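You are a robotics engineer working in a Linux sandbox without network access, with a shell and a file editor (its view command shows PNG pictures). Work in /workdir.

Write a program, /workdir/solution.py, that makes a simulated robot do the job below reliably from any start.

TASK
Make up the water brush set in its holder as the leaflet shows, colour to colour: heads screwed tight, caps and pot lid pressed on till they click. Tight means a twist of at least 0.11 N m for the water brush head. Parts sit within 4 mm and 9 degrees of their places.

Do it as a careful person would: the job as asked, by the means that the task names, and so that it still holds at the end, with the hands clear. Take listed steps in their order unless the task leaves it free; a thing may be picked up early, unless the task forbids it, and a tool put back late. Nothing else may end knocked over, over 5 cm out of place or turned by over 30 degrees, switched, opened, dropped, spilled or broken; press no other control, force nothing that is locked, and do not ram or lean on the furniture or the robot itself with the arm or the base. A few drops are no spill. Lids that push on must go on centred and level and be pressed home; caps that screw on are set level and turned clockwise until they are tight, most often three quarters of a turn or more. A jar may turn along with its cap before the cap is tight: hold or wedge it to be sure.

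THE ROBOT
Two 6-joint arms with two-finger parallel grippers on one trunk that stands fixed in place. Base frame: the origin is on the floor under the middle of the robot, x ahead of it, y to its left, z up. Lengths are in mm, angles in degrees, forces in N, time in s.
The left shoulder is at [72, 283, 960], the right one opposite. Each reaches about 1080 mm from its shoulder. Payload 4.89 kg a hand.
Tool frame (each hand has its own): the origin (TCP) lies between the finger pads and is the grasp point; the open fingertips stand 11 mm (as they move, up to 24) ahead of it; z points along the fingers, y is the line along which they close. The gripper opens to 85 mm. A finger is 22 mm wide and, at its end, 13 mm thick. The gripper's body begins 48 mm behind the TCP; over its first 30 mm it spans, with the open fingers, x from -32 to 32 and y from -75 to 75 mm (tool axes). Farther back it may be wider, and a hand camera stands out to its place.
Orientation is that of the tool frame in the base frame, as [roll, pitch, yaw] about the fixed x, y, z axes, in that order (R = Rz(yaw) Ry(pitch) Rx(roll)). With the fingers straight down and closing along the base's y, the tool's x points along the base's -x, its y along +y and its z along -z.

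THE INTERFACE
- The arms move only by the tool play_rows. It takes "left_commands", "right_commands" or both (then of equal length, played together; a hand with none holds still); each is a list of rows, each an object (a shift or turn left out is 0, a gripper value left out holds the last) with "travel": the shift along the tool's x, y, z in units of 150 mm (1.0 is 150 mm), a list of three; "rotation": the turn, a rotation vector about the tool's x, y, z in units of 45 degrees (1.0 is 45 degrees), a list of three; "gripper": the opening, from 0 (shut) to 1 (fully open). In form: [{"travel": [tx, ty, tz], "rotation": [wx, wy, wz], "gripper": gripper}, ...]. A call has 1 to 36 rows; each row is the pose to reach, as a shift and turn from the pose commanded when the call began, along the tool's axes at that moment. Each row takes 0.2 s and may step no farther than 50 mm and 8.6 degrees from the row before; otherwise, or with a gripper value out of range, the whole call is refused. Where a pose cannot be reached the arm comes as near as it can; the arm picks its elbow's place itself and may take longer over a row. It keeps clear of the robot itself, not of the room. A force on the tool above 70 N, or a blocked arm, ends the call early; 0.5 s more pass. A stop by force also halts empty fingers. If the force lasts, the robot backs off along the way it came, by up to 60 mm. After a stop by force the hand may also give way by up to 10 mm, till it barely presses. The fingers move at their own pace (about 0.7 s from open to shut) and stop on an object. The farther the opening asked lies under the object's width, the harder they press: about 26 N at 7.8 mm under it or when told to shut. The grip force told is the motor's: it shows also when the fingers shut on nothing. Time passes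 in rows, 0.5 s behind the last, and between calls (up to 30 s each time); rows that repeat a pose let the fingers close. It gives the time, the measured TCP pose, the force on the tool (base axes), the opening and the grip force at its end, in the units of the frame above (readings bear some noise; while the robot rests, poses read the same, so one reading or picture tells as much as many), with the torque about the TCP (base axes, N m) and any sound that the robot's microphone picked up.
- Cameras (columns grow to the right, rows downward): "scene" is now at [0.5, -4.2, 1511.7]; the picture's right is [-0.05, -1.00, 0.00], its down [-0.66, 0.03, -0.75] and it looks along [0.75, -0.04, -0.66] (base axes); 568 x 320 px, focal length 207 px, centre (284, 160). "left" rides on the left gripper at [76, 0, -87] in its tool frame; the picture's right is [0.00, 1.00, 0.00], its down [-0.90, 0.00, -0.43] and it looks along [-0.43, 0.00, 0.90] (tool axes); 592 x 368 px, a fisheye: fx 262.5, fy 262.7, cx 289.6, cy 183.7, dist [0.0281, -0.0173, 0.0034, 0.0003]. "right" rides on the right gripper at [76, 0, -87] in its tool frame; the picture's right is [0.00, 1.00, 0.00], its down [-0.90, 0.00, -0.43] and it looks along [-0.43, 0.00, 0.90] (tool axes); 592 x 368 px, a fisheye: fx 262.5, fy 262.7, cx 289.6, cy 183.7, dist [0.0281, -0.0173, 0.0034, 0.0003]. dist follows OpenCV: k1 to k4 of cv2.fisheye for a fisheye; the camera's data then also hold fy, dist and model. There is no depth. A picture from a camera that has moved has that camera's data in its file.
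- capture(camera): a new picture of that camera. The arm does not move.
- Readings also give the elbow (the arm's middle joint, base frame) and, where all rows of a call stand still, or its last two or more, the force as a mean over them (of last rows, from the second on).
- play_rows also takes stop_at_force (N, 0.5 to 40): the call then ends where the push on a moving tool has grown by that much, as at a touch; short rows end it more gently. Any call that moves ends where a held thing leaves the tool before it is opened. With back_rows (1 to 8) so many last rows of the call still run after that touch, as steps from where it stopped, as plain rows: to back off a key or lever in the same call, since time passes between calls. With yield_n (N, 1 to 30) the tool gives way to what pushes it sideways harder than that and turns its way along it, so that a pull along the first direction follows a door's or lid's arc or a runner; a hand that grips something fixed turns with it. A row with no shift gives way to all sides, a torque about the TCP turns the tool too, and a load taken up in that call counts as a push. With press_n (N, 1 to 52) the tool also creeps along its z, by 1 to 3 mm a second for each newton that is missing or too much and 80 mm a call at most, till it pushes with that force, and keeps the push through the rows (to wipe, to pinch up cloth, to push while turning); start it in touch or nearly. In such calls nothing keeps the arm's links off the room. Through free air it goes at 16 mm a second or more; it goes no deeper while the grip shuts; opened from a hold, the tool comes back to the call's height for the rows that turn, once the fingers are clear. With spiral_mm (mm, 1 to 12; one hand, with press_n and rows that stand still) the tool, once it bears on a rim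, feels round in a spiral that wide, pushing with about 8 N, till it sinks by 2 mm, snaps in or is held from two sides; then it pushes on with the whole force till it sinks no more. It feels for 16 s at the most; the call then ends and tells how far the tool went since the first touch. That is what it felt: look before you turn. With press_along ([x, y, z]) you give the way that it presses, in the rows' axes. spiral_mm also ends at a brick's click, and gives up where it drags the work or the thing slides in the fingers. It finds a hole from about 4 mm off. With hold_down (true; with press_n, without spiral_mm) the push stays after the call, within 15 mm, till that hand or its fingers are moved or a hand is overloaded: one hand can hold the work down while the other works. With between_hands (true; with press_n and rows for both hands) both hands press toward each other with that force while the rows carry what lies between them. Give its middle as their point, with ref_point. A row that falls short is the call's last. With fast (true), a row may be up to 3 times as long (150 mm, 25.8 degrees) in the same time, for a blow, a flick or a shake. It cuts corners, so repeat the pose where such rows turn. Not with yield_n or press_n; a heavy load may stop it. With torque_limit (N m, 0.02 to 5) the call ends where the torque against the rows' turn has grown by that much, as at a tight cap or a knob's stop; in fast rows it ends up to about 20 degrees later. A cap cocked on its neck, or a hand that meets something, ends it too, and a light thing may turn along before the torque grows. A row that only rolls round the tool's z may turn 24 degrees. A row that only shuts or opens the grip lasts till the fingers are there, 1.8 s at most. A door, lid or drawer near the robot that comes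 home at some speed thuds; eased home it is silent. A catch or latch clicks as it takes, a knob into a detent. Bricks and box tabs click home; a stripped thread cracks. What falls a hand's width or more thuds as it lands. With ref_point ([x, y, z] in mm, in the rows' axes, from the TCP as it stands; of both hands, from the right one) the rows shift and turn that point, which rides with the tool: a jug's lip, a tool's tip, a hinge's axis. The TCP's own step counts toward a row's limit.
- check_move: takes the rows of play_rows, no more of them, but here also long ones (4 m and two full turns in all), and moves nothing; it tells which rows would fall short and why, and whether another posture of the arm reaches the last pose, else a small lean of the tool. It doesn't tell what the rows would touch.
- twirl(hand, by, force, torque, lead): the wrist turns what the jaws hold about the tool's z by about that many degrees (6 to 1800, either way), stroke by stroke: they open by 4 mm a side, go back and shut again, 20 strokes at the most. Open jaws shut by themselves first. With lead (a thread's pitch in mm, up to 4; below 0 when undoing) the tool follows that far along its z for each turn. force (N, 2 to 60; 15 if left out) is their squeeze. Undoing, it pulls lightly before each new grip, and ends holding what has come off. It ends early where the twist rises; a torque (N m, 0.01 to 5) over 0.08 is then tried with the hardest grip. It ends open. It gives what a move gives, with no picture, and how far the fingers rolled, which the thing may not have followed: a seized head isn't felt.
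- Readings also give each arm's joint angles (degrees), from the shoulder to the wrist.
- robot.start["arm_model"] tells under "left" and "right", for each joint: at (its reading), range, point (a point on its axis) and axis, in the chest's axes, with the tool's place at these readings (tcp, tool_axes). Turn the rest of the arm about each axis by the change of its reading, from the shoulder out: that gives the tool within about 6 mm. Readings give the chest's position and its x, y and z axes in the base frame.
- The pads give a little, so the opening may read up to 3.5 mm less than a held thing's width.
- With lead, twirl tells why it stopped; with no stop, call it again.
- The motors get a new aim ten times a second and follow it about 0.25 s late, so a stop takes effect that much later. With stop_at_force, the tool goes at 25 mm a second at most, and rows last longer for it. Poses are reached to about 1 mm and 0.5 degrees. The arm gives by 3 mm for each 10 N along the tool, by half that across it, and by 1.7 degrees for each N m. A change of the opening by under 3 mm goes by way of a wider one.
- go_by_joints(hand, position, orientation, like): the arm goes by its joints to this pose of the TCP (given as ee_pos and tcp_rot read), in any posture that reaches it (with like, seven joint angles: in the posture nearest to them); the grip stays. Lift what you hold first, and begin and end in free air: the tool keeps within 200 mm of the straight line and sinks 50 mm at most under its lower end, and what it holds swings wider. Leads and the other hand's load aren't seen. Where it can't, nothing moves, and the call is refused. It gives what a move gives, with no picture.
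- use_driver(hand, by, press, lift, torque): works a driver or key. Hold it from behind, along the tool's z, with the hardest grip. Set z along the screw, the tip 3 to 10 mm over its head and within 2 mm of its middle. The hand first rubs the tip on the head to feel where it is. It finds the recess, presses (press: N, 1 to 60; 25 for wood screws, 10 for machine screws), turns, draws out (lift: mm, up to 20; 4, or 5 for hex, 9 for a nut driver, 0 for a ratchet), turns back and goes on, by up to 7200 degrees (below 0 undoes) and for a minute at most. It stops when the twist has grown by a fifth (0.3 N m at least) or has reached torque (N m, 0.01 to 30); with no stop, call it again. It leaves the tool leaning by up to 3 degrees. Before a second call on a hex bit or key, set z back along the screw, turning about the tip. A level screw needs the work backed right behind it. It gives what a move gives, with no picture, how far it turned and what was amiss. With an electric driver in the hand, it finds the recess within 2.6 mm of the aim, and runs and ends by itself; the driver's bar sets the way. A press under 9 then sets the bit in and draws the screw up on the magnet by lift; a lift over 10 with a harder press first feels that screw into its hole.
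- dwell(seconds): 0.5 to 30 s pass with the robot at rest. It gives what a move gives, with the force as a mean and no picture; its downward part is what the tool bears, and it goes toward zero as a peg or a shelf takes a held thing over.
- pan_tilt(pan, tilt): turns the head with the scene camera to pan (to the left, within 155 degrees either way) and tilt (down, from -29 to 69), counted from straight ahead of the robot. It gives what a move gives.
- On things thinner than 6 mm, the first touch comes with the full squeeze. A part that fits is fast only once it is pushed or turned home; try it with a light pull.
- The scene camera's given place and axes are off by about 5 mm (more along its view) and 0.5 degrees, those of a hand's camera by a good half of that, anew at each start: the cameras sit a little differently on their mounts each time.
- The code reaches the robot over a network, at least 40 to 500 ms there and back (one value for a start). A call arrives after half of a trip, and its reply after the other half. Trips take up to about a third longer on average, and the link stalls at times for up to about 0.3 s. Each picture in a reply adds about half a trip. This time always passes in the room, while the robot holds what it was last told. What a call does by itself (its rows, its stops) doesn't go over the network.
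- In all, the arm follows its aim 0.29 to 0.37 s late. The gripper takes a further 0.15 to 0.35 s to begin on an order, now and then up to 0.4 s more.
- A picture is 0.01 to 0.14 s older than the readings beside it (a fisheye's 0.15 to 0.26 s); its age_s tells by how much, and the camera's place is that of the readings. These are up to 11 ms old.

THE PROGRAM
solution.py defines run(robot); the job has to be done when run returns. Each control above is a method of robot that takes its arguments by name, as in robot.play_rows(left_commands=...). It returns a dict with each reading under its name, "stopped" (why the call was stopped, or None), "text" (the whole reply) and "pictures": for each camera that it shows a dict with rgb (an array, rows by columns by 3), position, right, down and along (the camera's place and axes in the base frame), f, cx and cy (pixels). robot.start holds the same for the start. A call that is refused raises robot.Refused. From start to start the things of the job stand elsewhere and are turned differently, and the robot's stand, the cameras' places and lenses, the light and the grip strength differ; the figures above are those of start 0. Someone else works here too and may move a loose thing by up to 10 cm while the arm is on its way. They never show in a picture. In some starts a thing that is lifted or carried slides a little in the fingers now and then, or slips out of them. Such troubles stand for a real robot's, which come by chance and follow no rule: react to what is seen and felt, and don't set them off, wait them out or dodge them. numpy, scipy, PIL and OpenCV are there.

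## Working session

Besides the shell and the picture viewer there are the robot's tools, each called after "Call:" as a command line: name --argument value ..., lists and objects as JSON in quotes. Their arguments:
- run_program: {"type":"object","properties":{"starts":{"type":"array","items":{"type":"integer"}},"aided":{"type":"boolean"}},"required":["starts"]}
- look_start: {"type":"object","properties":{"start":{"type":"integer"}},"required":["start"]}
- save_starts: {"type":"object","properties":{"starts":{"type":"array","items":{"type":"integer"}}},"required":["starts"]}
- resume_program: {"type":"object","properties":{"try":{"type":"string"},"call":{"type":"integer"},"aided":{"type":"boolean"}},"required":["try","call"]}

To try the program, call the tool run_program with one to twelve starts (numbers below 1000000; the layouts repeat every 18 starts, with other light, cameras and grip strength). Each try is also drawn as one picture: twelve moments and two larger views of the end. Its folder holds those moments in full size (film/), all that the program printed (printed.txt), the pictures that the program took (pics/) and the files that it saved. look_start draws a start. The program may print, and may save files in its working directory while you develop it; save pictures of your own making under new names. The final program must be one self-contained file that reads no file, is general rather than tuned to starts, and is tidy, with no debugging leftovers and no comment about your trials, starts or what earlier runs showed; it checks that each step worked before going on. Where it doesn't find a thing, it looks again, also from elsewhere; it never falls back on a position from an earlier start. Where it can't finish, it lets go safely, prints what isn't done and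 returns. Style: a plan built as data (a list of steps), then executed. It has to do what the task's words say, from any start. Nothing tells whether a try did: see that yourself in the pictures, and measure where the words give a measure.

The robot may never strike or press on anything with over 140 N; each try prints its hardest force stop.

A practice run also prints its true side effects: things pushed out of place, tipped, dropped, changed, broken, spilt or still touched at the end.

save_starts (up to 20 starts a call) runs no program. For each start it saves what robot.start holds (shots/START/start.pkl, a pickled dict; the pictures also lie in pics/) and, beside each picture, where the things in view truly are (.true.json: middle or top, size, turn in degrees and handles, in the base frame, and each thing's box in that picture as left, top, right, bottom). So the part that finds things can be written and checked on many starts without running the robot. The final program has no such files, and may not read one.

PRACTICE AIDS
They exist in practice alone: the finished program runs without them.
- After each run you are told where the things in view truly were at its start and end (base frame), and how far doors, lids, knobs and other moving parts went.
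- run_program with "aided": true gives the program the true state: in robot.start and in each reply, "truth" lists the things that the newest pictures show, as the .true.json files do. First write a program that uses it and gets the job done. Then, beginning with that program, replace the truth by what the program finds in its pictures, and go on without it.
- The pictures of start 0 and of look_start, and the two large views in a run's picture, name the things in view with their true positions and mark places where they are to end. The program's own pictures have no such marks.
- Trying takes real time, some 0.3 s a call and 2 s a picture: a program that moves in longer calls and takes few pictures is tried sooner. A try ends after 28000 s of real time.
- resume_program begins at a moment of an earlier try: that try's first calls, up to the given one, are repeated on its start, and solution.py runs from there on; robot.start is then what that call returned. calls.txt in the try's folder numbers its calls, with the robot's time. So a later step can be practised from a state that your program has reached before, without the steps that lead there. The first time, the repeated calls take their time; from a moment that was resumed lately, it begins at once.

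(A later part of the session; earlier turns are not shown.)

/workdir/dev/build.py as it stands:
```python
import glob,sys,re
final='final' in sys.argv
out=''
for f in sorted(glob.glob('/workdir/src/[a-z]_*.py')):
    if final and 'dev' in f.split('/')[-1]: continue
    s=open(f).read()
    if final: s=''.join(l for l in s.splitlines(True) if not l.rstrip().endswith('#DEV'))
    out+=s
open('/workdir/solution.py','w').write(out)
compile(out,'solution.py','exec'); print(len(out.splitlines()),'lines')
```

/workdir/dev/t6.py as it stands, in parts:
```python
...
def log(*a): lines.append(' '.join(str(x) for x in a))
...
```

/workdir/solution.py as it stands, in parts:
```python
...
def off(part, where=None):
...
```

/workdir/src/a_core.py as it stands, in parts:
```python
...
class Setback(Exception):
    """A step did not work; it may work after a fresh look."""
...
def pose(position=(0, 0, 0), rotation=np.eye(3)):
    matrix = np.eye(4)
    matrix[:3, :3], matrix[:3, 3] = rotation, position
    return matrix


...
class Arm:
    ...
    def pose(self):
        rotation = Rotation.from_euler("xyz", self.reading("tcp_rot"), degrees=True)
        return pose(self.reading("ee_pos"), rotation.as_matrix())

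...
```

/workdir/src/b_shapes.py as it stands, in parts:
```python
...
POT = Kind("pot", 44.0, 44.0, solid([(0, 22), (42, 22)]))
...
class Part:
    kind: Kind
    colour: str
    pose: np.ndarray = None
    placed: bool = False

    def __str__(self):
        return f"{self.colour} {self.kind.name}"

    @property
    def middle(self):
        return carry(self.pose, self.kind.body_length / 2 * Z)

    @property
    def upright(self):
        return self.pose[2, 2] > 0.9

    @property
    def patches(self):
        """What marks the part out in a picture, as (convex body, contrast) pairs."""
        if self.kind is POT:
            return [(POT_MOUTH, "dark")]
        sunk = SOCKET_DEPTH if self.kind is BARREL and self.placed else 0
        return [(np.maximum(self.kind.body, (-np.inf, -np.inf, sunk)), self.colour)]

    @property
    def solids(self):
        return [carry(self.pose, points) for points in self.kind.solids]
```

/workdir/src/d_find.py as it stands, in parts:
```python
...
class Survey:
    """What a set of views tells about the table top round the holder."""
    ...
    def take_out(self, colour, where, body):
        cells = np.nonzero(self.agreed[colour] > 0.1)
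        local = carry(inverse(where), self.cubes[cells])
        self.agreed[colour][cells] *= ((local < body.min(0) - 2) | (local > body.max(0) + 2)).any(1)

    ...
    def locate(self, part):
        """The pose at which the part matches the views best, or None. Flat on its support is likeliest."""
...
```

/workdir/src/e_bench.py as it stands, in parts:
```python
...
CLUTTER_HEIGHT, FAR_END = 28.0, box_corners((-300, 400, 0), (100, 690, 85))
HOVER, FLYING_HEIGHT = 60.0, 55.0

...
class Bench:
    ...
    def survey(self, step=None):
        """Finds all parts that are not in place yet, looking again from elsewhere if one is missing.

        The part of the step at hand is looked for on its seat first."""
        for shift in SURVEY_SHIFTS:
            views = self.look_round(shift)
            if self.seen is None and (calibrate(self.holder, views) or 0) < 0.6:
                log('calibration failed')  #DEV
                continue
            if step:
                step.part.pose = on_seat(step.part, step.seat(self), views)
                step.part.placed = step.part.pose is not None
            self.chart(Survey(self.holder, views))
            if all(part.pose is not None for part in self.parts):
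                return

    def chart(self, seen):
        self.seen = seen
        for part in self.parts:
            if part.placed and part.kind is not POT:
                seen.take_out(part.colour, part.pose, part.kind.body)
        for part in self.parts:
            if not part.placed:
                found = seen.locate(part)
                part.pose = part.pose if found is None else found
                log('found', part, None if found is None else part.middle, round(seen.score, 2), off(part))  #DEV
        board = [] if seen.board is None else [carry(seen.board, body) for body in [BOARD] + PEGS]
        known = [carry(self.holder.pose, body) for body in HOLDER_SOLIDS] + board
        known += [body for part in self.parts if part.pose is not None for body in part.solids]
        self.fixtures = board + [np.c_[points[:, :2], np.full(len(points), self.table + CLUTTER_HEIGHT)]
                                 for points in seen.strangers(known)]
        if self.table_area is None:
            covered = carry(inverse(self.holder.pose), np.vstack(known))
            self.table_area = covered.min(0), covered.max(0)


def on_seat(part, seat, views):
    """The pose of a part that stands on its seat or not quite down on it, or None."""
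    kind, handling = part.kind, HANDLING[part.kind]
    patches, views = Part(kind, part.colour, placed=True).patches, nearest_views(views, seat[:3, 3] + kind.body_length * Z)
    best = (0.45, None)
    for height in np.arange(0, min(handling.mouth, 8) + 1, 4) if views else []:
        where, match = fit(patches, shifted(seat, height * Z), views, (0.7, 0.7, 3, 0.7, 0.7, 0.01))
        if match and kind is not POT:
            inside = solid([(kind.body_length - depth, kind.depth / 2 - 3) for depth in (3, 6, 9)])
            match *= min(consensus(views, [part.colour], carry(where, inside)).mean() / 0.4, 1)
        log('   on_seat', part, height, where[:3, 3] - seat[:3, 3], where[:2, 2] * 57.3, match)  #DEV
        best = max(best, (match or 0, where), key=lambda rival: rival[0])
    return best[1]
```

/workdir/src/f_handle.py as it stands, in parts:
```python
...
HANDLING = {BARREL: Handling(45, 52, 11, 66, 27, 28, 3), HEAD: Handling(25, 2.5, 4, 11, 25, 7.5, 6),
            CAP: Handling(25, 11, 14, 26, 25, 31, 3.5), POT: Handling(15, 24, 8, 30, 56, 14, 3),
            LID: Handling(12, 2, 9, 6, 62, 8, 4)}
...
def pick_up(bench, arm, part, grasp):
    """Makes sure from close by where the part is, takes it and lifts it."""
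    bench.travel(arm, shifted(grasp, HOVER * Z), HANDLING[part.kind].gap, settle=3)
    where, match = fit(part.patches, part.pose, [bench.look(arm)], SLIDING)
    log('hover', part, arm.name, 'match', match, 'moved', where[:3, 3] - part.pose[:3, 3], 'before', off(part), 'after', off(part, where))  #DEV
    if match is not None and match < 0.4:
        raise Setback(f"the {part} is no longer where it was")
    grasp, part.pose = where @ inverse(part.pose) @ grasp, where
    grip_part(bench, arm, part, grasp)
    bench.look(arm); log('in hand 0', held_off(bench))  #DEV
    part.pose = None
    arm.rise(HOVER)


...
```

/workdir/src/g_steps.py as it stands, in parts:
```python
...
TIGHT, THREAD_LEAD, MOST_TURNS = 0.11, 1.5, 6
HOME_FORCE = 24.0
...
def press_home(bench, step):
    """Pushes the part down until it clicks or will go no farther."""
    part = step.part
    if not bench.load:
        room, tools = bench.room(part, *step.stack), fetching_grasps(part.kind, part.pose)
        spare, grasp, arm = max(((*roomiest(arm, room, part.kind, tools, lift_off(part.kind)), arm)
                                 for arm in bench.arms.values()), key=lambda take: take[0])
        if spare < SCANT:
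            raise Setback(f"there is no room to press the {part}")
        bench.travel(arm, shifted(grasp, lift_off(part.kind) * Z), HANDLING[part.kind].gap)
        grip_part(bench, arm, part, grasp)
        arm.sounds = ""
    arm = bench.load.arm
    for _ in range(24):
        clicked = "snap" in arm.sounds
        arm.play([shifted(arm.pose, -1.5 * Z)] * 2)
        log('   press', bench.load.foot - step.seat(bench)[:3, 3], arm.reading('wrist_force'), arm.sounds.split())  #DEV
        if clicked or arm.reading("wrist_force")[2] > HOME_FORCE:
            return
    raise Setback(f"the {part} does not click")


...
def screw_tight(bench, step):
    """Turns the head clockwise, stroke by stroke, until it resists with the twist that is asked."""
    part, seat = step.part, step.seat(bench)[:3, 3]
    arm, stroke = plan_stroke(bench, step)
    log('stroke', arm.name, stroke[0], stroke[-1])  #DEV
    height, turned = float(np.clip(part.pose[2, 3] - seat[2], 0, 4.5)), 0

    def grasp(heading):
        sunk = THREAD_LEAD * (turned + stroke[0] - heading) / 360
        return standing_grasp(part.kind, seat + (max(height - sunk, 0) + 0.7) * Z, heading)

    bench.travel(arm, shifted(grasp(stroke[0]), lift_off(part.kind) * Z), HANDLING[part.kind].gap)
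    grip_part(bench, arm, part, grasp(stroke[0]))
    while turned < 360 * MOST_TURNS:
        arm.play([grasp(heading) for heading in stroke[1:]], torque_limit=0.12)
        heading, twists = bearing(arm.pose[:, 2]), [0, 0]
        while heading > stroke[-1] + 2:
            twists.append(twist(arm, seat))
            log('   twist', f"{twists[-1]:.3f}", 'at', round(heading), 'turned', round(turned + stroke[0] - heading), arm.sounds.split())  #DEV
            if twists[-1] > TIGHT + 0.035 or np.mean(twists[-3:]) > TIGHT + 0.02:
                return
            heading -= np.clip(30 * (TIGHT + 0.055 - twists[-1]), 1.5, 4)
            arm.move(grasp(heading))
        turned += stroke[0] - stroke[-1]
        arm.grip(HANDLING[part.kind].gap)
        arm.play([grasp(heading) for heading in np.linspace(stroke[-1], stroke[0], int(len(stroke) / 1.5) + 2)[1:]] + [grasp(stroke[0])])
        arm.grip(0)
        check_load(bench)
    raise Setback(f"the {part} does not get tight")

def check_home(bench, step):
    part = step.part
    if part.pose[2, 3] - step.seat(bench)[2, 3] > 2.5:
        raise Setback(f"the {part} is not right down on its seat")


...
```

```bash
cd /workdir && python - <<'E'
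p='src/e_bench.py'; s=open(p).read()
s=s.replace("    best = (0.45, None)\n","    best = (0.28, None)\n")
s=s.replace("        best = max(best, (match or 0, where), key=lambda rival: rival[0])\n","        if match and where[2, 3] > seat[2, 3] - 3.5:\n            best = max(best, (match, where), key=lambda rival: rival[0])\n")
s=s.replace('''            if step:
                step.part.pose = on_seat(step.part, step.seat(self), views)
                step.part.placed = step.part.pose is not None
            self.chart(Survey(self.holder, views))
''','''            self.chart(Survey(self.holder, views), step)
''')
s=s.replace('''    def chart(self, seen):
        self.seen = seen
        for part in self.parts:
            if part.placed and part.kind is not POT:
                seen.take_out(part.colour, part.pose, part.kind.body)
        for part in self.parts:
            if not part.placed:
                found = seen.locate(part)
                part.pose = part.pose if found is None else found
                log('found', part, None if found is None else part.middle, round(seen.score, 2), off(part))  #DEV
''','''    def chart(self, seen, step):
        self.seen, sought = seen, [part for part in self.parts if not part.placed]
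        if step:
            part, seat = step.part, step.seat(self)
            part.pose = on_seat(part, seat, seen.views)
            height = np.inf if part.pose is None else part.pose[2, 3] - seat[2, 3]
            part.placed, part.fast = height < HANDLING[part.kind].landing, part.fast and height < HOME
            sought = [other for other in self.parts if not other.placed and (other is not part or part.pose is None)]
        for part in self.parts:
            if part not in sought and part.kind is not POT:
                seen.take_out(part.colour, part.pose, part.kind.body)
        for part in sought:
            found = seen.locate(part)
            part.pose = part.pose if found is None else found
            log('found', part, None if found is None else part.middle, round(seen.score, 2), off(part))  #DEV
''')
s=s.replace("HOVER, FLYING_HEIGHT = 60.0, 55.0","HOVER, FLYING_HEIGHT, HOME = 60.0, 55.0, 3.0")
open(p,'w').write(s)
p='src/b_shapes.py'; s=open(p).read()
s=s.replace("    placed: bool = False\n","    placed: bool = False\n    fast: bool = False\n")
open(p,'w').write(s)
p='src/f_handle.py'; s=open(p).read()
s=s.replace('''        raise Setback(f"the {part} is no longer where it was")''','''        part.pose = None
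        raise Setback(f"the {part} is no longer where it was")''')
open(p,'w').write(s)
p='src/g_steps.py'; s=open(p).read()
s=s.replace('''    part = step.part
    if not bench.load:
''','''    part = step.part
    if part.fast:
        return
    if not bench.load:
''')
s=s.replace('''> HOME_FORCE:
            return''','''> HOME_FORCE:
            part.fast = True
            return''')
s=s.replace('''    part, seat = step.part, step.seat(bench)[:3, 3]
''','''    part, seat = step.part, step.seat(bench)[:3, 3]
    if part.fast:
        return
''')
s=s.replace('''> TIGHT + 0.02:
                return''','''> TIGHT + 0.02:
                part.fast = True
                return''')
s=s.replace("[2, 3] > 2.5:","[2, 3] > HOME:")
open(p,'w').write(s)
E
python dev/build.py; python dev/t6.py 2 | cut -c1-200 | head -4
```

```text
1486 lines
===== 2 [891. -20. 776.]
fetch * -inf None None ; shift * left margin 2.5 9.0 from [798.29  25.21 746.11] to [743.8   37.74 746.11] 0 ; fetch * 9.0 left 0 ; | seat 9.0 0 | green barrel 85 1000
fetch * -inf None None ; shift * left margin 9.0 9.0 from [728.19  91.25 746.11] to [728.8   97.74 746.11] -75 ; fetch * 9.0 left -75 ; | seat 9.0 0 | blue barrel 63 874
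fetch * -inf None None ; shift * left margin 8.5 9.0 from [775.81 181.65 746.11] to [743.8  157.74 746.11] 15 ; fetch * 9.0 left 15 ; | seat 9.0 0 | red barrel 82 922
```

Call:
run_program --starts '[1,2,3,4,5,7,10,11,12,13,16,17]' --aided true

```text
start 1: the program did not end by itself; ended at 420 s after 122 calls; force stops 0; side effects: none; picture: runs/016_start1/film.png
truly, at the start (base frame, mm): water brush barrel middle [853.0, 96.0, 746.0], turned -81.0 degrees; water brush barrel middle [810.0, 46.0, 746.0], turned -85.0 degrees; water brush barrel middle [922.0, 151.0, 746.0], turned -100.0 degrees; water pot middle [795.0, -223.0, 761.0], turned -89.0 degrees; water brush head middle [742.0, -234.0, 763.0], turned 127.0 degrees; water brush cap middle [735.0, -44.0, 760.0], turned -152.0 degrees; water brush head middle [874.0, 8.0, 763.0], turned -23.0 degrees; water brush cap middle [835.0, -153.0, 760.0], turned -105.0 degrees; water brush head middle [729.0, -111.0, 762.0], turned -110.0 degrees; water brush cap middle [749.0, -163.0, 760.0], turned -9.0 degrees; water pot lid middle [899.0, -229.0, 746.0], turned 4.0 degrees; thin brush middle [862.0, 233.0, 755.0], turned -90.0 degrees; thick brush middle [862.0, 260.0, 757.0], turned -90.0 degrees; thick brush middle [862.0, 289.0, 757.0], turned -90.0 degrees; notched board middle [847.0, 305.0, 748.0], turned -90.0 degrees; thin brush middle [862.0, 320.0, 755.0], turned -90.0 degrees
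truly, at the end (base frame, mm): water brush barrel middle [792.0, 132.0, 746.0], turned -32.0 degrees; water brush barrel middle [941.0, -21.0, 791.0], turned -90.0 degrees; water brush barrel middle [922.0, 151.0, 746.0], turned -100.0 degrees; water pot middle [795.0, -223.0, 761.0], turned -89.0 degrees; water brush head middle [742.0, -234.0, 763.0], turned 127.0 degrees; water brush cap middle [735.0, -44.0, 760.0], turned -152.0 degrees; water brush head middle [874.0, 8.0, 763.0], turned -23.0 degrees; water brush cap middle [835.0, -153.0, 760.0], turned -105.0 degrees; water brush head middle [729.0, -111.0, 762.0], turned -110.0 degrees; water brush cap middle [749.0, -163.0, 760.0], turned -9.0 degrees; water pot lid middle [899.0, -229.0, 746.0], turned 4.0 degrees; peg board middle [812.0, -65.0, 747.0], turned -90.0 degrees; water brush leaflet middle [1090.0, -27.0, 873.0], turned -89.0 degrees; thin brush middle [862.0, 233.0, 755.0], turned -90.0 degrees; thick brush middle [862.0, 260.0, 757.0], turned -90.0 degrees; thick brush middle [862.0, 289.0, 757.0], turned -90.0 degrees
Setback: the blue barrel is no longer where it was.
Setback: the left arm stopped in row 1 (left hand): the held thing left the tool; the commanded pose is now the measured one.

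start 2: the program did not end by itself; ended at 197 s after 60 calls; force stops 0; side effects: none; picture: runs/016_start2/film.png
truly, at the start (base frame, mm): water brush barrel middle [732.0, 91.0, 746.0], turned -95.0 degrees; water brush barrel middle [802.0, 25.0, 746.0], turned -94.0 degrees; water brush barrel middle [780.0, 181.0, 746.0], turned -101.0 degrees; water pot middle [721.0, -207.0, 761.0], turned 83.0 degrees; water brush head middle [771.0, -210.0, 763.0], turned -75.0 degrees; water brush cap middle [776.0, 137.0, 760.0], turned 22.0 degrees; water brush head middle [861.0, 143.0, 763.0], turned -120.0 degrees; water brush cap middle [849.0, -250.0, 760.0], turned 147.0 degrees; water brush head middle [701.0, -155.0, 762.0], turned 121.0 degrees; water brush cap middle [813.0, 58.0, 760.0], turned 131.0 degrees; water pot lid middle [829.0, -184.0, 746.0], turned -103.0 degrees; peg board middle [762.0, -65.0, 747.0], turned -90.0 degrees; thin brush middle [812.0, 233.0, 755.0], turned -90.0 degrees; thick brush middle [812.0, 260.0, 757.0], turned -90.0 degrees; thick brush middle [812.0, 289.0, 757.0], turned -90.0 degrees; notched board middle [797.0, 305.0, 748.0], turned -90.0 degrees
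truly, at the end (base frame, mm): water brush barrel middle [732.0, 91.0, 746.0], turned -95.0 degrees; water brush barrel middle [759.0, 38.0, 746.0], turned 102.0 degrees; water brush barrel middle [780.0, 181.0, 746.0], turned -101.0 degrees; water pot middle [721.0, -207.0, 761.0], turned 83.0 degrees; water brush head middle [771.0, -210.0, 763.0], turned -75.0 degrees; water brush cap middle [776.0, 137.0, 760.0], turned 22.0 degrees; water brush head middle [861.0, 143.0, 763.0], turned -120.0 degrees; water brush cap middle [849.0, -250.0, 760.0], turned 147.0 degrees; water brush head middle [701.0, -155.0, 762.0], turned 121.0 degrees; water brush cap middle [813.0, 58.0, 760.0], turned 131.0 degrees; water pot lid middle [829.0, -184.0, 746.0], turned -103.0 degrees; peg board middle [762.0, -65.0, 747.0], turned -90.0 degrees; water brush leaflet middle [1027.0, -58.0, 873.0], turned -94.0 degrees; thin brush middle [812.0, 233.0, 755.0], turned -90.0 degrees; thick brush middle [812.0, 260.0, 757.0], turned -90.0 degrees; thick brush middle [812.0, 289.0, 757.0], turned -90.0 degrees
Setback: the left arm stopped in row 31 (left hand): the held thing left the tool; the commanded pose is now the measured one.

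start 3: the program ran to its end; ended at 1685 s after 600 calls; force stops 0; side effects: none; picture: runs/016_start3/film.png
truly, at the start (base frame, mm): water brush barrel middle [741.0, 101.0, 746.0], turned -92.0 degrees; water brush barrel middle [689.0, 44.0, 746.0], turned -71.0 degrees; water brush barrel middle [770.0, 160.0, 746.0], turned -114.0 degrees; water pot middle [650.0, -193.0, 761.0], turned 25.0 degrees; water brush head middle [833.0, -219.0, 763.0], turned 135.0 degrees; water brush cap middle [735.0, -196.0, 760.0], turned -99.0 degrees; water brush head middle [782.0, -121.0, 763.0], turned -91.0 degrees; water brush cap middle [884.0, -229.0, 760.0], turned -178.0 degrees; water brush head middle [693.0, 140.0, 762.0], turned 167.0 degrees; water brush cap middle [766.0, 59.0, 760.0], turned -143.0 degrees; water pot lid middle [754.0, -227.0, 746.0], turned -75.0 degrees; thick brush middle [762.0, 260.0, 757.0], turned -90.0 degrees; thin brush middle [762.0, 233.0, 755.0], turned -90.0 degrees; thick brush middle [762.0, 289.0, 757.0], turned -90.0 degrees; thin brush middle [762.0, 320.0, 755.0], turned -90.0 degrees; notched board middle [747.0, 305.0, 748.0], turned -90.0 degrees
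truly, at the end (base frame, mm): water brush barrel middle [841.0, 25.0, 791.0], turned -94.0 degrees; water brush barrel middle [841.0, -20.0, 791.0], turned -93.0 degrees; water brush barrel middle [841.0, -65.0, 791.0], turned -94.0 degrees; water pot middle [840.0, -130.0, 783.0], turned 44.0 degrees; water brush head middle [841.0, 25.0, 850.0], turned 64.0 degrees; water brush cap middle [841.0, 25.0, 863.0], turned -90.0 degrees; water brush head middle [841.0, -20.0, 850.0], turned -86.0 degrees; water brush cap middle [841.0, -20.0, 863.0], turned -175.0 degrees; water brush head middle [841.0, -65.0, 849.0], turned -178.0 degrees; water brush cap middle [841.0, -65.0, 863.0], turned -142.0 degrees; water pot lid middle [840.0, -130.0, 802.0], turned -54.0 degrees; brass knob middle [672.0, 485.0, 750.0], turned -90.0 degrees; thick brush middle [762.0, 376.0, 757.0], turned -90.0 degrees; thin brush middle [762.0, 349.0, 755.0], turned -90.0 degrees; thin brush middle [762.0, 320.0, 755.0], turned -90.0 degrees; notched board middle [747.0, 305.0, 748.0], turned -90.0 degrees
The water brush set is made up.

start 4: the program ran to its end; ended at 2783 s after 957 calls; force stops 0; side effects: none; picture: runs/016_start4/film.png
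truly, at the start (base frame, mm): water brush barrel middle [852.0, 185.0, 746.0], turned -85.0 degrees; water brush barrel middle [834.0, 87.0, 746.0], turned -59.0 degrees; water brush barrel middle [742.0, 178.0, 746.0], turned -70.0 degrees; water pot middle [712.0, -219.0, 761.0], turned -158.0 degrees; water brush head middle [715.0, 65.0, 763.0], turned 173.0 degrees; water brush cap middle [843.0, -90.0, 760.0], turned -147.0 degrees; water brush head middle [778.0, -196.0, 763.0], turned 80.0 degrees; water brush cap middle [782.0, -257.0, 760.0], turned -177.0 degrees; water brush head middle [755.0, 68.0, 762.0], turned -88.0 degrees; water brush cap middle [703.0, -166.0, 760.0], turned -97.0 degrees; water pot lid middle [845.0, -200.0, 746.0], turned 54.0 degrees; thick brush middle [812.0, 289.0, 757.0], turned -90.0 degrees; thick brush middle [812.0, 260.0, 757.0], turned -90.0 degrees; thin brush middle [812.0, 320.0, 755.0], turned -90.0 degrees; thin brush middle [812.0, 233.0, 755.0], turned -90.0 degrees; notched board middle [797.0, 305.0, 748.0], turned -90.0 degrees
truly, at the end (base frame, mm): water brush barrel middle [891.0, 25.0, 791.0], turned -94.0 degrees; water brush barrel middle [891.0, -20.0, 791.0], turned -94.0 degrees; water brush barrel middle [891.0, -65.0, 791.0], turned -92.0 degrees; water pot middle [889.0, -130.0, 783.0], turned -135.0 degrees; water brush head middle [891.0, 25.0, 850.0], turned 150.0 degrees; water brush cap middle [891.0, 25.0, 863.0], turned -148.0 degrees; water brush head middle [891.0, -20.0, 850.0], turned 87.0 degrees; water brush cap middle [891.0, -20.0, 863.0], turned -177.0 degrees; water brush head middle [891.0, -65.0, 849.0], turned -70.0 degrees; water brush cap middle [891.0, -65.0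, 863.0], turned -63.0 degrees; water pot lid middle [889.0, -130.0, 802.0], turned 46.0 degrees; brass knob middle [722.0, 485.0, 750.0], turned -90.0 degrees; thick brush middle [812.0, 376.0, 757.0], turned -90.0 degrees; thin brush middle [812.0, 349.0, 755.0], turned -90.0 degrees; thin brush middle [812.0, 320.0, 755.0], turned -90.0 degrees; notched board middle [797.0, 305.0, 748.0], turned -90.0 degrees
Setback: something is in the way of the green barrel.
Setback: the green barrel does not find its seat.
Setback: the green barrel does not find its seat.
Could not put the green barrel back: the green barrel came down on something.
Setback: the green barrel does not find its seat.
Setback: the green barrel does not find its seat.
Setback: the white pot does not find its seat.
The water brush set is made up.

start 5: the program did not end by itself; ended at 73 s after 27 calls; force stops 0; side effects: none; picture: runs/016_start5/film.png
truly, at the start (base frame, mm): water brush barrel middle [687.0, 50.0, 746.0], turned -94.0 degrees; water brush barrel middle [750.0, -12.0, 746.0], turned -91.0 degrees; water brush barrel middle [808.0, 112.0, 746.0], turned -89.0 degrees; water pot middle [682.0, -264.0, 761.0], turned 162.0 degrees; water brush head middle [765.0, -57.0, 763.0], turned -29.0 degrees; water brush cap middle [663.0, -24.0, 760.0], turned 10.0 degrees; water brush head middle [787.0, -302.0, 763.0], turned -13.0 degrees; water brush cap middle [642.0, -203.0, 760.0], turned 98.0 degrees; water brush head middle [738.0, 99.0, 762.0], turned 86.0 degrees; water brush cap middle [693.0, 109.0, 760.0], turned 54.0 degrees; water pot lid middle [840.0, -289.0, 746.0], turned 90.0 degrees; peg board middle [712.0, -115.0, 747.0], turned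 -90.0 degrees; thick brush middle [762.0, 210.0, 757.0], turned -90.0 degrees; thick brush middle [762.0, 239.0, 757.0], turned -90.0 degrees; thin brush middle [762.0, 183.0, 755.0], turned -90.0 degrees; notched board middle [747.0, 255.0, 748.0], turned -90.0 degrees
truly, at the end (base frame, mm): water brush barrel middle [687.0, 50.0, 746.0], turned -94.0 degrees; water brush barrel middle [750.0, -12.0, 746.0], turned -91.0 degrees; water brush barrel middle [808.0, 112.0, 746.0], turned -89.0 degrees; water pot middle [682.0, -264.0, 761.0], turned 162.0 degrees; water brush head middle [765.0, -57.0, 763.0], turned -29.0 degrees; water brush cap middle [663.0, -24.0, 760.0], turned 10.0 degrees; water brush head middle [787.0, -302.0, 763.0], turned -13.0 degrees; water brush cap middle [642.0, -203.0, 760.0], turned 98.0 degrees; water brush head middle [738.0, 99.0, 762.0], turned 86.0 degrees; water brush cap middle [693.0, 109.0, 760.0], turned 54.0 degrees; water pot lid middle [840.0, -289.0, 746.0], turned 90.0 degrees; peg board middle [712.0, -115.0, 747.0], turned -90.0 degrees; water brush leaflet middle [987.0, -102.0, 873.0], turned -91.0 degrees; thin brush middle [762.0, 183.0, 755.0], turned -90.0 degrees; thick brush middle [762.0, 210.0, 757.0], turned -90.0 degrees; thick brush middle [762.0, 239.0, 757.0], turned -90.0 degrees

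start 7: the program ran to its end; ended at 1740 s after 581 calls; force stops 0; side effects: none; picture: runs/016_start7/film.png
truly, at the start (base frame, mm): water brush barrel middle [801.0, 145.0, 746.0], turned -80.0 degrees; water brush barrel middle [737.0, 81.0, 746.0], turned -83.0 degrees; water brush barrel middle [768.0, 200.0, 746.0], turned -92.0 degrees; water pot middle [692.0, -155.0, 761.0], turned 161.0 degrees; water brush head middle [691.0, -20.0, 763.0], turned -1.0 degrees; water brush cap middle [845.0, -103.0, 760.0], turned -156.0 degrees; water brush head middle [763.0, -209.0, 763.0], turned -9.0 degrees; water brush cap middle [764.0, -162.0, 760.0], turned 150.0 degrees; water brush head middle [808.0, -122.0, 762.0], turned 122.0 degrees; water brush cap middle [905.0, 206.0, 760.0], turned 161.0 degrees; water pot lid middle [828.0, -205.0, 746.0], turned -14.0 degrees; peg board middle [762.0, -15.0, 747.0], turned -90.0 degrees; thin brush middle [812.0, 283.0, 755.0], turned -90.0 degrees; thick brush middle [812.0, 310.0, 757.0], turned -90.0 degrees; thick brush middle [812.0, 339.0, 757.0], turned -90.0 degrees; notched board middle [797.0, 355.0, 748.0], turned -90.0 degrees
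truly, at the end (base frame, mm): water brush barrel middle [891.0, 75.0, 791.0], turned -94.0 degrees; water brush barrel middle [891.0, 30.0, 791.0], turned -94.0 degrees; water brush barrel middle [891.0, -15.0, 791.0], turned -94.0 degrees; water pot middle [890.0, -80.0, 783.0], turned 177.0 degrees; water brush head middle [891.0, 75.0, 850.0], turned -15.0 degrees; water brush cap middle [891.0, 75.0, 863.0], turned -170.0 degrees; water brush head middle [891.0, 30.0, 850.0], turned -6.0 degrees; water brush cap middle [891.0, 30.0, 863.0], turned 153.0 degrees; water brush head middle [891.0, -15.0, 849.0], turned 138.0 degrees; water brush cap middle [891.0, -15.0, 863.0], turned 160.0 degrees; water pot lid middle [890.0, -80.0, 802.0], turned 5.0 degrees; thick brush middle [812.0, 426.0, 757.0], turned -90.0 degrees; thin brush middle [812.0, 399.0, 755.0], turned -90.0 degrees; thin brush middle [812.0, 370.0, 755.0], turned -90.0 degrees; notched board middle [797.0, 355.0, 748.0], turned -90.0 degrees; thick brush middle [812.0, 339.0, 757.0], turned -90.0 degrees
Setback: the red barrel is not in the fingers.
The water brush set is made up.

start 10: the program ran to its end; ended at 1726 s after 753 calls; force stops 0; side effects: none; picture: runs/016_start10/film.png
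truly, at the start (base frame, mm): water brush barrel middle [694.0, 191.0, 746.0], turned -98.0 degrees; water brush barrel middle [687.0, 141.0, 746.0], turned -89.0 degrees; water brush barrel middle [773.0, 260.0, 746.0], turned -99.0 degrees; water pot middle [641.0, -155.0, 761.0], turned -22.0 degrees; water brush head middle [642.0, 62.0, 763.0], turned 70.0 degrees; water brush cap middle [768.0, 218.0, 760.0], turned 29.0 degrees; water brush head middle [751.0, -57.0, 763.0], turned 24.0 degrees; water brush cap middle [652.0, -91.0, 760.0], turned -19.0 degrees; water brush head middle [828.0, 215.0, 762.0], turned 80.0 degrees; water brush cap middle [705.0, -127.0, 760.0], turned -29.0 degrees; water pot lid middle [834.0, -149.0, 746.0], turned -151.0 degrees; peg board middle [712.0, 35.0, 747.0], turned -90.0 degrees; thick brush middle [762.0, 360.0, 757.0], turned -90.0 degrees; thick brush middle [762.0, 389.0, 757.0], turned -90.0 degrees; thin brush middle [762.0, 333.0, 755.0], turned -90.0 degrees; thin brush middle [762.0, 420.0, 755.0], turned -90.0 degrees
truly, at the end (base frame, mm): water brush barrel middle [841.0, 125.0, 791.0], turned -92.0 degrees; water brush barrel middle [841.0, 80.0, 791.0], turned -95.0 degrees; water brush barrel middle [841.0, 35.0, 791.0], turned -94.0 degrees; water pot middle [840.0, -30.0, 783.0], turned -7.0 degrees; water brush head middle [841.0, 125.0, 850.0], turned 47.0 degrees; water brush cap middle [841.0, 125.0, 863.0], turned 29.0 degrees; water brush head middle [841.0, 80.0, 850.0], turned 69.0 degrees; water brush cap middle [841.0, 80.0, 863.0], turned -19.0 degrees; water brush head middle [841.0, 35.0, 849.0], turned 117.0 degrees; water brush cap middle [841.0, 35.0, 863.0], turned -28.0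 degrees; water pot lid middle [840.0, -30.0, 802.0], turned -137.0 degrees; thick brush middle [762.0, 389.0, 757.0], turned -90.0 degrees; thin brush middle [762.0, 420.0, 755.0], turned -90.0 degrees; thin brush middle [762.0, 449.0, 755.0], turned -90.0 degrees; notched board middle [747.0, 405.0, 748.0], turned -90.0 degrees; thick brush middle [762.0, 476.0, 757.0], turned -90.0 degrees
Setback: the yellow lid does not find its seat.
Could not put the yellow lid back: the yellow lid came down on something.
Setback: the yellow lid is not in the fingers.
The water brush set is made up.

start 11: the program ran to its end; ended at 1757 s after 615 calls; force stops 0; side effects: none; picture: runs/016_start11/film.png
truly, at the start (base frame, mm): water brush barrel middle [812.0, 188.0, 746.0], turned -89.0 degrees; water brush barrel middle [733.0, 124.0, 746.0], turned -108.0 degrees; water brush barrel middle [698.0, 201.0, 746.0], turned -112.0 degrees; water pot middle [694.0, -124.0, 761.0], turned -54.0 degrees; water brush head middle [728.0, -223.0, 763.0], turned -60.0 degrees; water brush cap middle [682.0, -183.0, 760.0], turned -159.0 degrees; water brush head middle [763.0, -143.0, 763.0], turned 143.0 degrees; water brush cap middle [772.0, -77.0, 760.0], turned -151.0 degrees; water brush head middle [651.0, 279.0, 762.0], turned 78.0 degrees; water brush cap middle [652.0, 42.0, 760.0], turned -158.0 degrees; water pot lid middle [811.0, -204.0, 746.0], turned 90.0 degrees; thin brush middle [762.0, 283.0, 755.0], turned -90.0 degrees; thick brush middle [762.0, 310.0, 757.0], turned -90.0 degrees; thick brush middle [762.0, 339.0, 757.0], turned -90.0 degrees; thin brush middle [762.0, 370.0, 755.0], turned -90.0 degrees; notched board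 middle [747.0, 355.0, 748.0], turned -90.0 degrees
truly, at the end (base frame, mm): water brush barrel middle [841.0, 75.0, 791.0], turned -95.0 degrees; water brush barrel middle [841.0, 30.0, 791.0], turned -94.0 degrees; water brush barrel middle [841.0, -15.0, 791.0], turned -94.0 degrees; water pot middle [839.0, -79.0, 783.0], turned -33.0 degrees; water brush head middle [841.0, 75.0, 850.0], turned -105.0 degrees; water brush cap middle [841.0, 75.0, 863.0], turned -156.0 degrees; water brush head middle [841.0, 30.0, 850.0], turned 148.0 degrees; water brush cap middle [841.0, 30.0, 863.0], turned -155.0 degrees; water brush head middle [841.0, -15.0, 849.0], turned 91.0 degrees; water brush cap middle [841.0, -15.0, 863.0], turned -158.0 degrees; water pot lid middle [839.0, -79.0, 802.0], turned 110.0 degrees; brass knob middle [672.0, 535.0, 750.0], turned -90.0 degrees; thick brush middle [762.0, 426.0, 757.0], turned -90.0 degrees; thin brush middle [762.0, 399.0, 755.0], turned -90.0 degrees; thin brush middle [762.0, 370.0, 755.0], turned -90.0 degrees; thick brush middle [762.0, 339.0, 757.0], turned -90.0 degrees
Setback: the blue barrel is no longer where it was.
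The water brush set is made up.

start 12: the program did not end by itself; ended at 71 s after 27 calls; force stops 0; side effects: none; picture: runs/016_start12/film.png
truly, at the start (base frame, mm): water brush barrel middle [710.0, 144.0, 746.0], turned -87.0 degrees; water brush barrel middle [737.0, 87.0, 746.0], turned -90.0 degrees; water brush barrel middle [703.0, 211.0, 746.0], turned -114.0 degrees; water pot middle [705.0, -122.0, 761.0], turned -179.0 degrees; water brush head middle [673.0, 85.0, 747.0], turned 9.0 degrees; water brush cap middle [669.0, -13.0, 768.0], turned 101.0 degrees; water brush head middle [801.0, 162.0, 763.0], turned -123.0 degrees; water brush cap middle [678.0, 171.0, 760.0], turned -92.0 degrees; water brush head middle [769.0, 208.0, 762.0], turned 174.0 degrees; water brush cap middle [835.0, -176.0, 760.0], turned 15.0 degrees; water pot lid middle [734.0, -201.0, 746.0], turned 24.0 degrees; peg board middle [681.0, -13.0, 747.0], turned -79.0 degrees; brass knob middle [672.0, 535.0, 750.0], turned -90.0 degrees; thin brush middle [762.0, 370.0, 755.0], turned -90.0 degrees; thick brush middle [762.0, 339.0, 757.0], turned -90.0 degrees; thin brush middle [762.0, 399.0, 755.0], turned -90.0 degrees
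truly, at the end (base frame, mm): water brush barrel middle [710.0, 144.0, 746.0], turned -87.0 degrees; water brush barrel middle [737.0, 87.0, 746.0], turned -90.0 degrees; water brush barrel middle [703.0, 211.0, 746.0], turned -114.0 degrees; water pot middle [705.0, -122.0, 761.0], turned -179.0 degrees; water brush head middle [673.0, 85.0, 747.0], turned 9.0 degrees; water brush cap middle [669.0, -13.0, 768.0], turned 101.0 degrees; water brush head middle [801.0, 162.0, 763.0], turned -123.0 degrees; water brush cap middle [678.0, 171.0, 760.0], turned -92.0 degrees; water brush head middle [769.0, 208.0, 762.0], turned 174.0 degrees; water brush cap middle [835.0, -176.0, 760.0], turned 15.0 degrees; water pot lid middle [734.0, -201.0, 746.0], turned 24.0 degrees; peg board middle [681.0, -13.0, 747.0], turned -79.0 degrees; water brush leaflet middle [992.0, 68.0, 873.0], turned -89.0 degrees; thin brush middle [762.0, 283.0, 755.0], turned -90.0 degrees; thick brush middle [762.0, 310.0, 757.0], turned -90.0 degrees; thick brush middle [762.0, 339.0, 757.0], turned -90.0 degrees

start 13: the program ran to its end; ended at 1333 s after 583 calls; force stops 0; side effects: none; picture: runs/016_start13/film.png
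truly, at the start (base frame, mm): water brush barrel middle [750.0, 105.0, 746.0], turned -91.0 degrees; water brush barrel middle [756.0, 15.0, 746.0], turned -128.0 degrees; water brush barrel middle [780.0, 165.0, 746.0], turned -93.0 degrees; water pot middle [694.0, -245.0, 761.0], turned 23.0 degrees; water brush head middle [687.0, 222.0, 763.0], turned 75.0 degrees; water brush cap middle [841.0, -7.0, 760.0], turned 70.0 degrees; water brush head middle [831.0, -223.0, 763.0], turned 22.0 degrees; water brush cap middle [871.0, -252.0, 760.0], turned -47.0 degrees; water brush head middle [691.0, 47.0, 762.0], turned -72.0 degrees; water brush cap middle [794.0, -189.0, 748.0], turned 10.0 degrees; water pot lid middle [772.0, -239.0, 746.0], turned -86.0 degrees; thick brush middle [812.0, 260.0, 757.0], turned -90.0 degrees; thin brush middle [812.0, 233.0, 755.0], turned -90.0 degrees; thick brush middle [812.0, 289.0, 757.0], turned -90.0 degrees; peg board middle [777.0, -107.0, 747.0], turned -72.0 degrees; thin brush middle [812.0, 320.0, 755.0], turned -90.0 degrees
truly, at the end (base frame, mm): water brush barrel middle [891.0, 25.0, 791.0], turned -94.0 degrees; water brush barrel middle [891.0, -20.0, 791.0], turned -94.0 degrees; water brush barrel middle [891.0, -65.0, 791.0], turned -93.0 degrees; water pot middle [890.0, -129.0, 783.0], turned 42.0 degrees; water brush head middle [891.0, 25.0, 850.0], turned 31.0 degrees; water brush cap middle [891.0, 25.0, 863.0], turned 70.0 degrees; water brush head middle [891.0, -20.0, 850.0], turned 26.0 degrees; water brush cap middle [891.0, -20.0, 863.0], turned -46.0 degrees; water brush head middle [891.0, -65.0, 849.0], turned -55.0 degrees; water brush cap middle [891.0, -65.0, 863.0], turned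 25.0 degrees; water pot lid middle [890.0, -129.0, 802.0], turned -66.0 degrees; brass knob middle [722.0, 485.0, 750.0], turned -90.0 degrees; thick brush middle [812.0, 376.0, 757.0], turned -90.0 degrees; thin brush middle [812.0, 349.0, 755.0], turned -90.0 degrees; thin brush middle [812.0, 320.0, 755.0], turned -90.0 degrees; notched board middle [797.0, 305.0, 748.0], turned -90.0 degrees
Setback: the blue barrel does not find its seat.
The water brush set is made up.

start 16: the program ran to its end; ended at 1818 s after 593 calls; force stops 0; side effects: none; picture: runs/016_start16/film.png
truly, at the start (base frame, mm): water brush barrel middle [749.0, 190.0, 746.0], turned -81.0 degrees; water brush barrel middle [696.0, 122.0, 746.0], turned -89.0 degrees; water brush barrel middle [730.0, 247.0, 746.0], turned -72.0 degrees; water pot middle [696.0, -70.0, 761.0], turned -97.0 degrees; water brush head middle [646.0, -46.0, 763.0], turned 159.0 degrees; water brush cap middle [626.0, 68.0, 760.0], turned 22.0 degrees; water brush head middle [776.0, 28.0, 763.0], turned 35.0 degrees; water brush cap middle [733.0, -146.0, 760.0], turned 106.0 degrees; water brush head middle [776.0, -29.0, 762.0], turned -97.0 degrees; water brush cap middle [657.0, -139.0, 760.0], turned 19.0 degrees; water pot lid middle [785.0, -146.0, 746.0], turned -90.0 degrees; thin brush middle [762.0, 333.0, 755.0], turned -90.0 degrees; thick brush middle [762.0, 360.0, 757.0], turned -90.0 degrees; thick brush middle [762.0, 389.0, 757.0], turned -90.0 degrees; notched board middle [747.0, 405.0, 748.0], turned -90.0 degrees; thin brush middle [762.0, 420.0, 755.0], turned -90.0 degrees
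truly, at the end (base frame, mm): water brush barrel middle [841.0, 125.0, 791.0], turned -94.0 degrees; water brush barrel middle [841.0, 80.0, 791.0], turned -92.0 degrees; water brush barrel middle [841.0, 35.0, 791.0], turned -94.0 degrees; water pot middle [839.0, -29.0, 783.0], turned -79.0 degrees; water brush head middle [841.0, 125.0, 850.0], turned 134.0 degrees; water brush cap middle [841.0, 125.0, 863.0], turned 22.0 degrees; water brush head middle [841.0, 80.0, 850.0], turned 43.0 degrees; water brush cap middle [841.0, 80.0, 863.0], turned 108.0 degrees; water brush head middle [841.0, 35.0, 849.0], turned -64.0 degrees; water brush cap middle [841.0, 35.0, 863.0], turned 19.0 degrees; water pot lid middle [839.0, -29.0, 802.0], turned -69.0 degrees; thick brush middle [762.0, 389.0, 757.0], turned -90.0 degrees; thin brush middle [762.0, 420.0, 755.0], turned -90.0 degrees; thin brush middle [762.0, 449.0, 755.0], turned -90.0 degrees; notched board middle [747.0, 405.0, 748.0], turned -90.0 degrees; thick brush middle [762.0, 476.0, 757.0], turned -90.0 degrees
Setback: the blue barrel is no longer where it was.
The water brush set is made up.

start 17: the program ran to its end; ended at 1282 s after 579 calls; force stops 0; side effects: none; picture: runs/016_start17/film.png
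truly, at the start (base frame, mm): water brush barrel middle [784.0, 90.0, 746.0], turned -96.0 degrees; water brush barrel middle [770.0, 19.0, 746.0], turned -87.0 degrees; water brush barrel middle [755.0, 135.0, 746.0], turned -91.0 degrees; water pot middle [813.0, -240.0, 761.0], turned -160.0 degrees; water brush head middle [694.0, -12.0, 763.0], turned -145.0 degrees; water brush cap middle [693.0, -75.0, 760.0], turned 71.0 degrees; water brush head middle [827.0, -8.0, 747.0], turned 104.0 degrees; water brush cap middle [712.0, -191.0, 760.0], turned 44.0 degrees; water brush head middle [723.0, 78.0, 762.0], turned -67.0 degrees; water brush cap middle [932.0, 227.0, 760.0], turned -135.0 degrees; water pot lid middle [719.0, -261.0, 746.0], turned 0.0 degrees; thin brush middle [812.0, 233.0, 755.0], turned -90.0 degrees; peg board middle [782.0, -85.0, 747.0], turned -73.0 degrees; thick brush middle [812.0, 260.0, 757.0], turned -90.0 degrees; thick brush middle [812.0, 289.0, 757.0], turned -90.0 degrees; notched board middle [797.0, 305.0, 748.0], turned -90.0 degrees
truly, at the end (base frame, mm): water brush barrel middle [891.0, 25.0, 791.0], turned -94.0 degrees; water brush barrel middle [891.0, -20.0, 791.0], turned -93.0 degrees; water brush barrel middle [891.0, -65.0, 791.0], turned -94.0 degrees; water pot middle [888.0, -130.0, 783.0], turned -141.0 degrees; water brush head middle [891.0, 25.0, 850.0], turned -58.0 degrees; water brush cap middle [891.0, 25.0, 863.0], turned 70.0 degrees; water brush head middle [891.0, -20.0, 850.0], turned 127.0 degrees; water brush cap middle [891.0, -20.0, 863.0], turned 45.0 degrees; water brush head middle [891.0, -65.0, 849.0], turned -51.0 degrees; water brush cap middle [891.0, -65.0, 863.0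], turned -134.0 degrees; water pot lid middle [888.0, -130.0, 802.0], turned 18.0 degrees; brass knob middle [722.0, 485.0, 750.0], turned -90.0 degrees; thick brush middle [812.0, 376.0, 757.0], turned -90.0 degrees; thin brush middle [812.0, 349.0, 755.0], turned -90.0 degrees; thin brush middle [812.0, 320.0, 755.0], turned -90.0 degrees; notched board middle [797.0, 305.0, 748.0], turned -90.0 degrees
The water brush set is made up.
```

```bash
cd /workdir; ls; ls runs | tail -20; free -m; nproc; wc -l src/*.py; dmesg 2>/dev/null | tail -5
```

```text
dev
pics
runs
shots
solution.py
src
start0
014_start3
014_start4
014_start5
014_start6
014_start8
014_start9
015_start0
015_start9
016_start1
016_start10
016_start11
016_start12
016_start13
016_start16
016_start17
016_start2
016_start3
016_start4
016_start5
016_start7
               total        used        free      shared  buff/cache   available
Mem:            3987         375        3641          13         187        3611
Swap:              0           0           0
2
  250 src/a_core.py
   98 src/b_shapes.py
  191 src/c_vision.py
  235 src/d_find.py
  192 src/e_bench.py
  206 src/f_handle.py
  252 src/g_steps.py
   62 src/h_dev.py
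 1486 total
```

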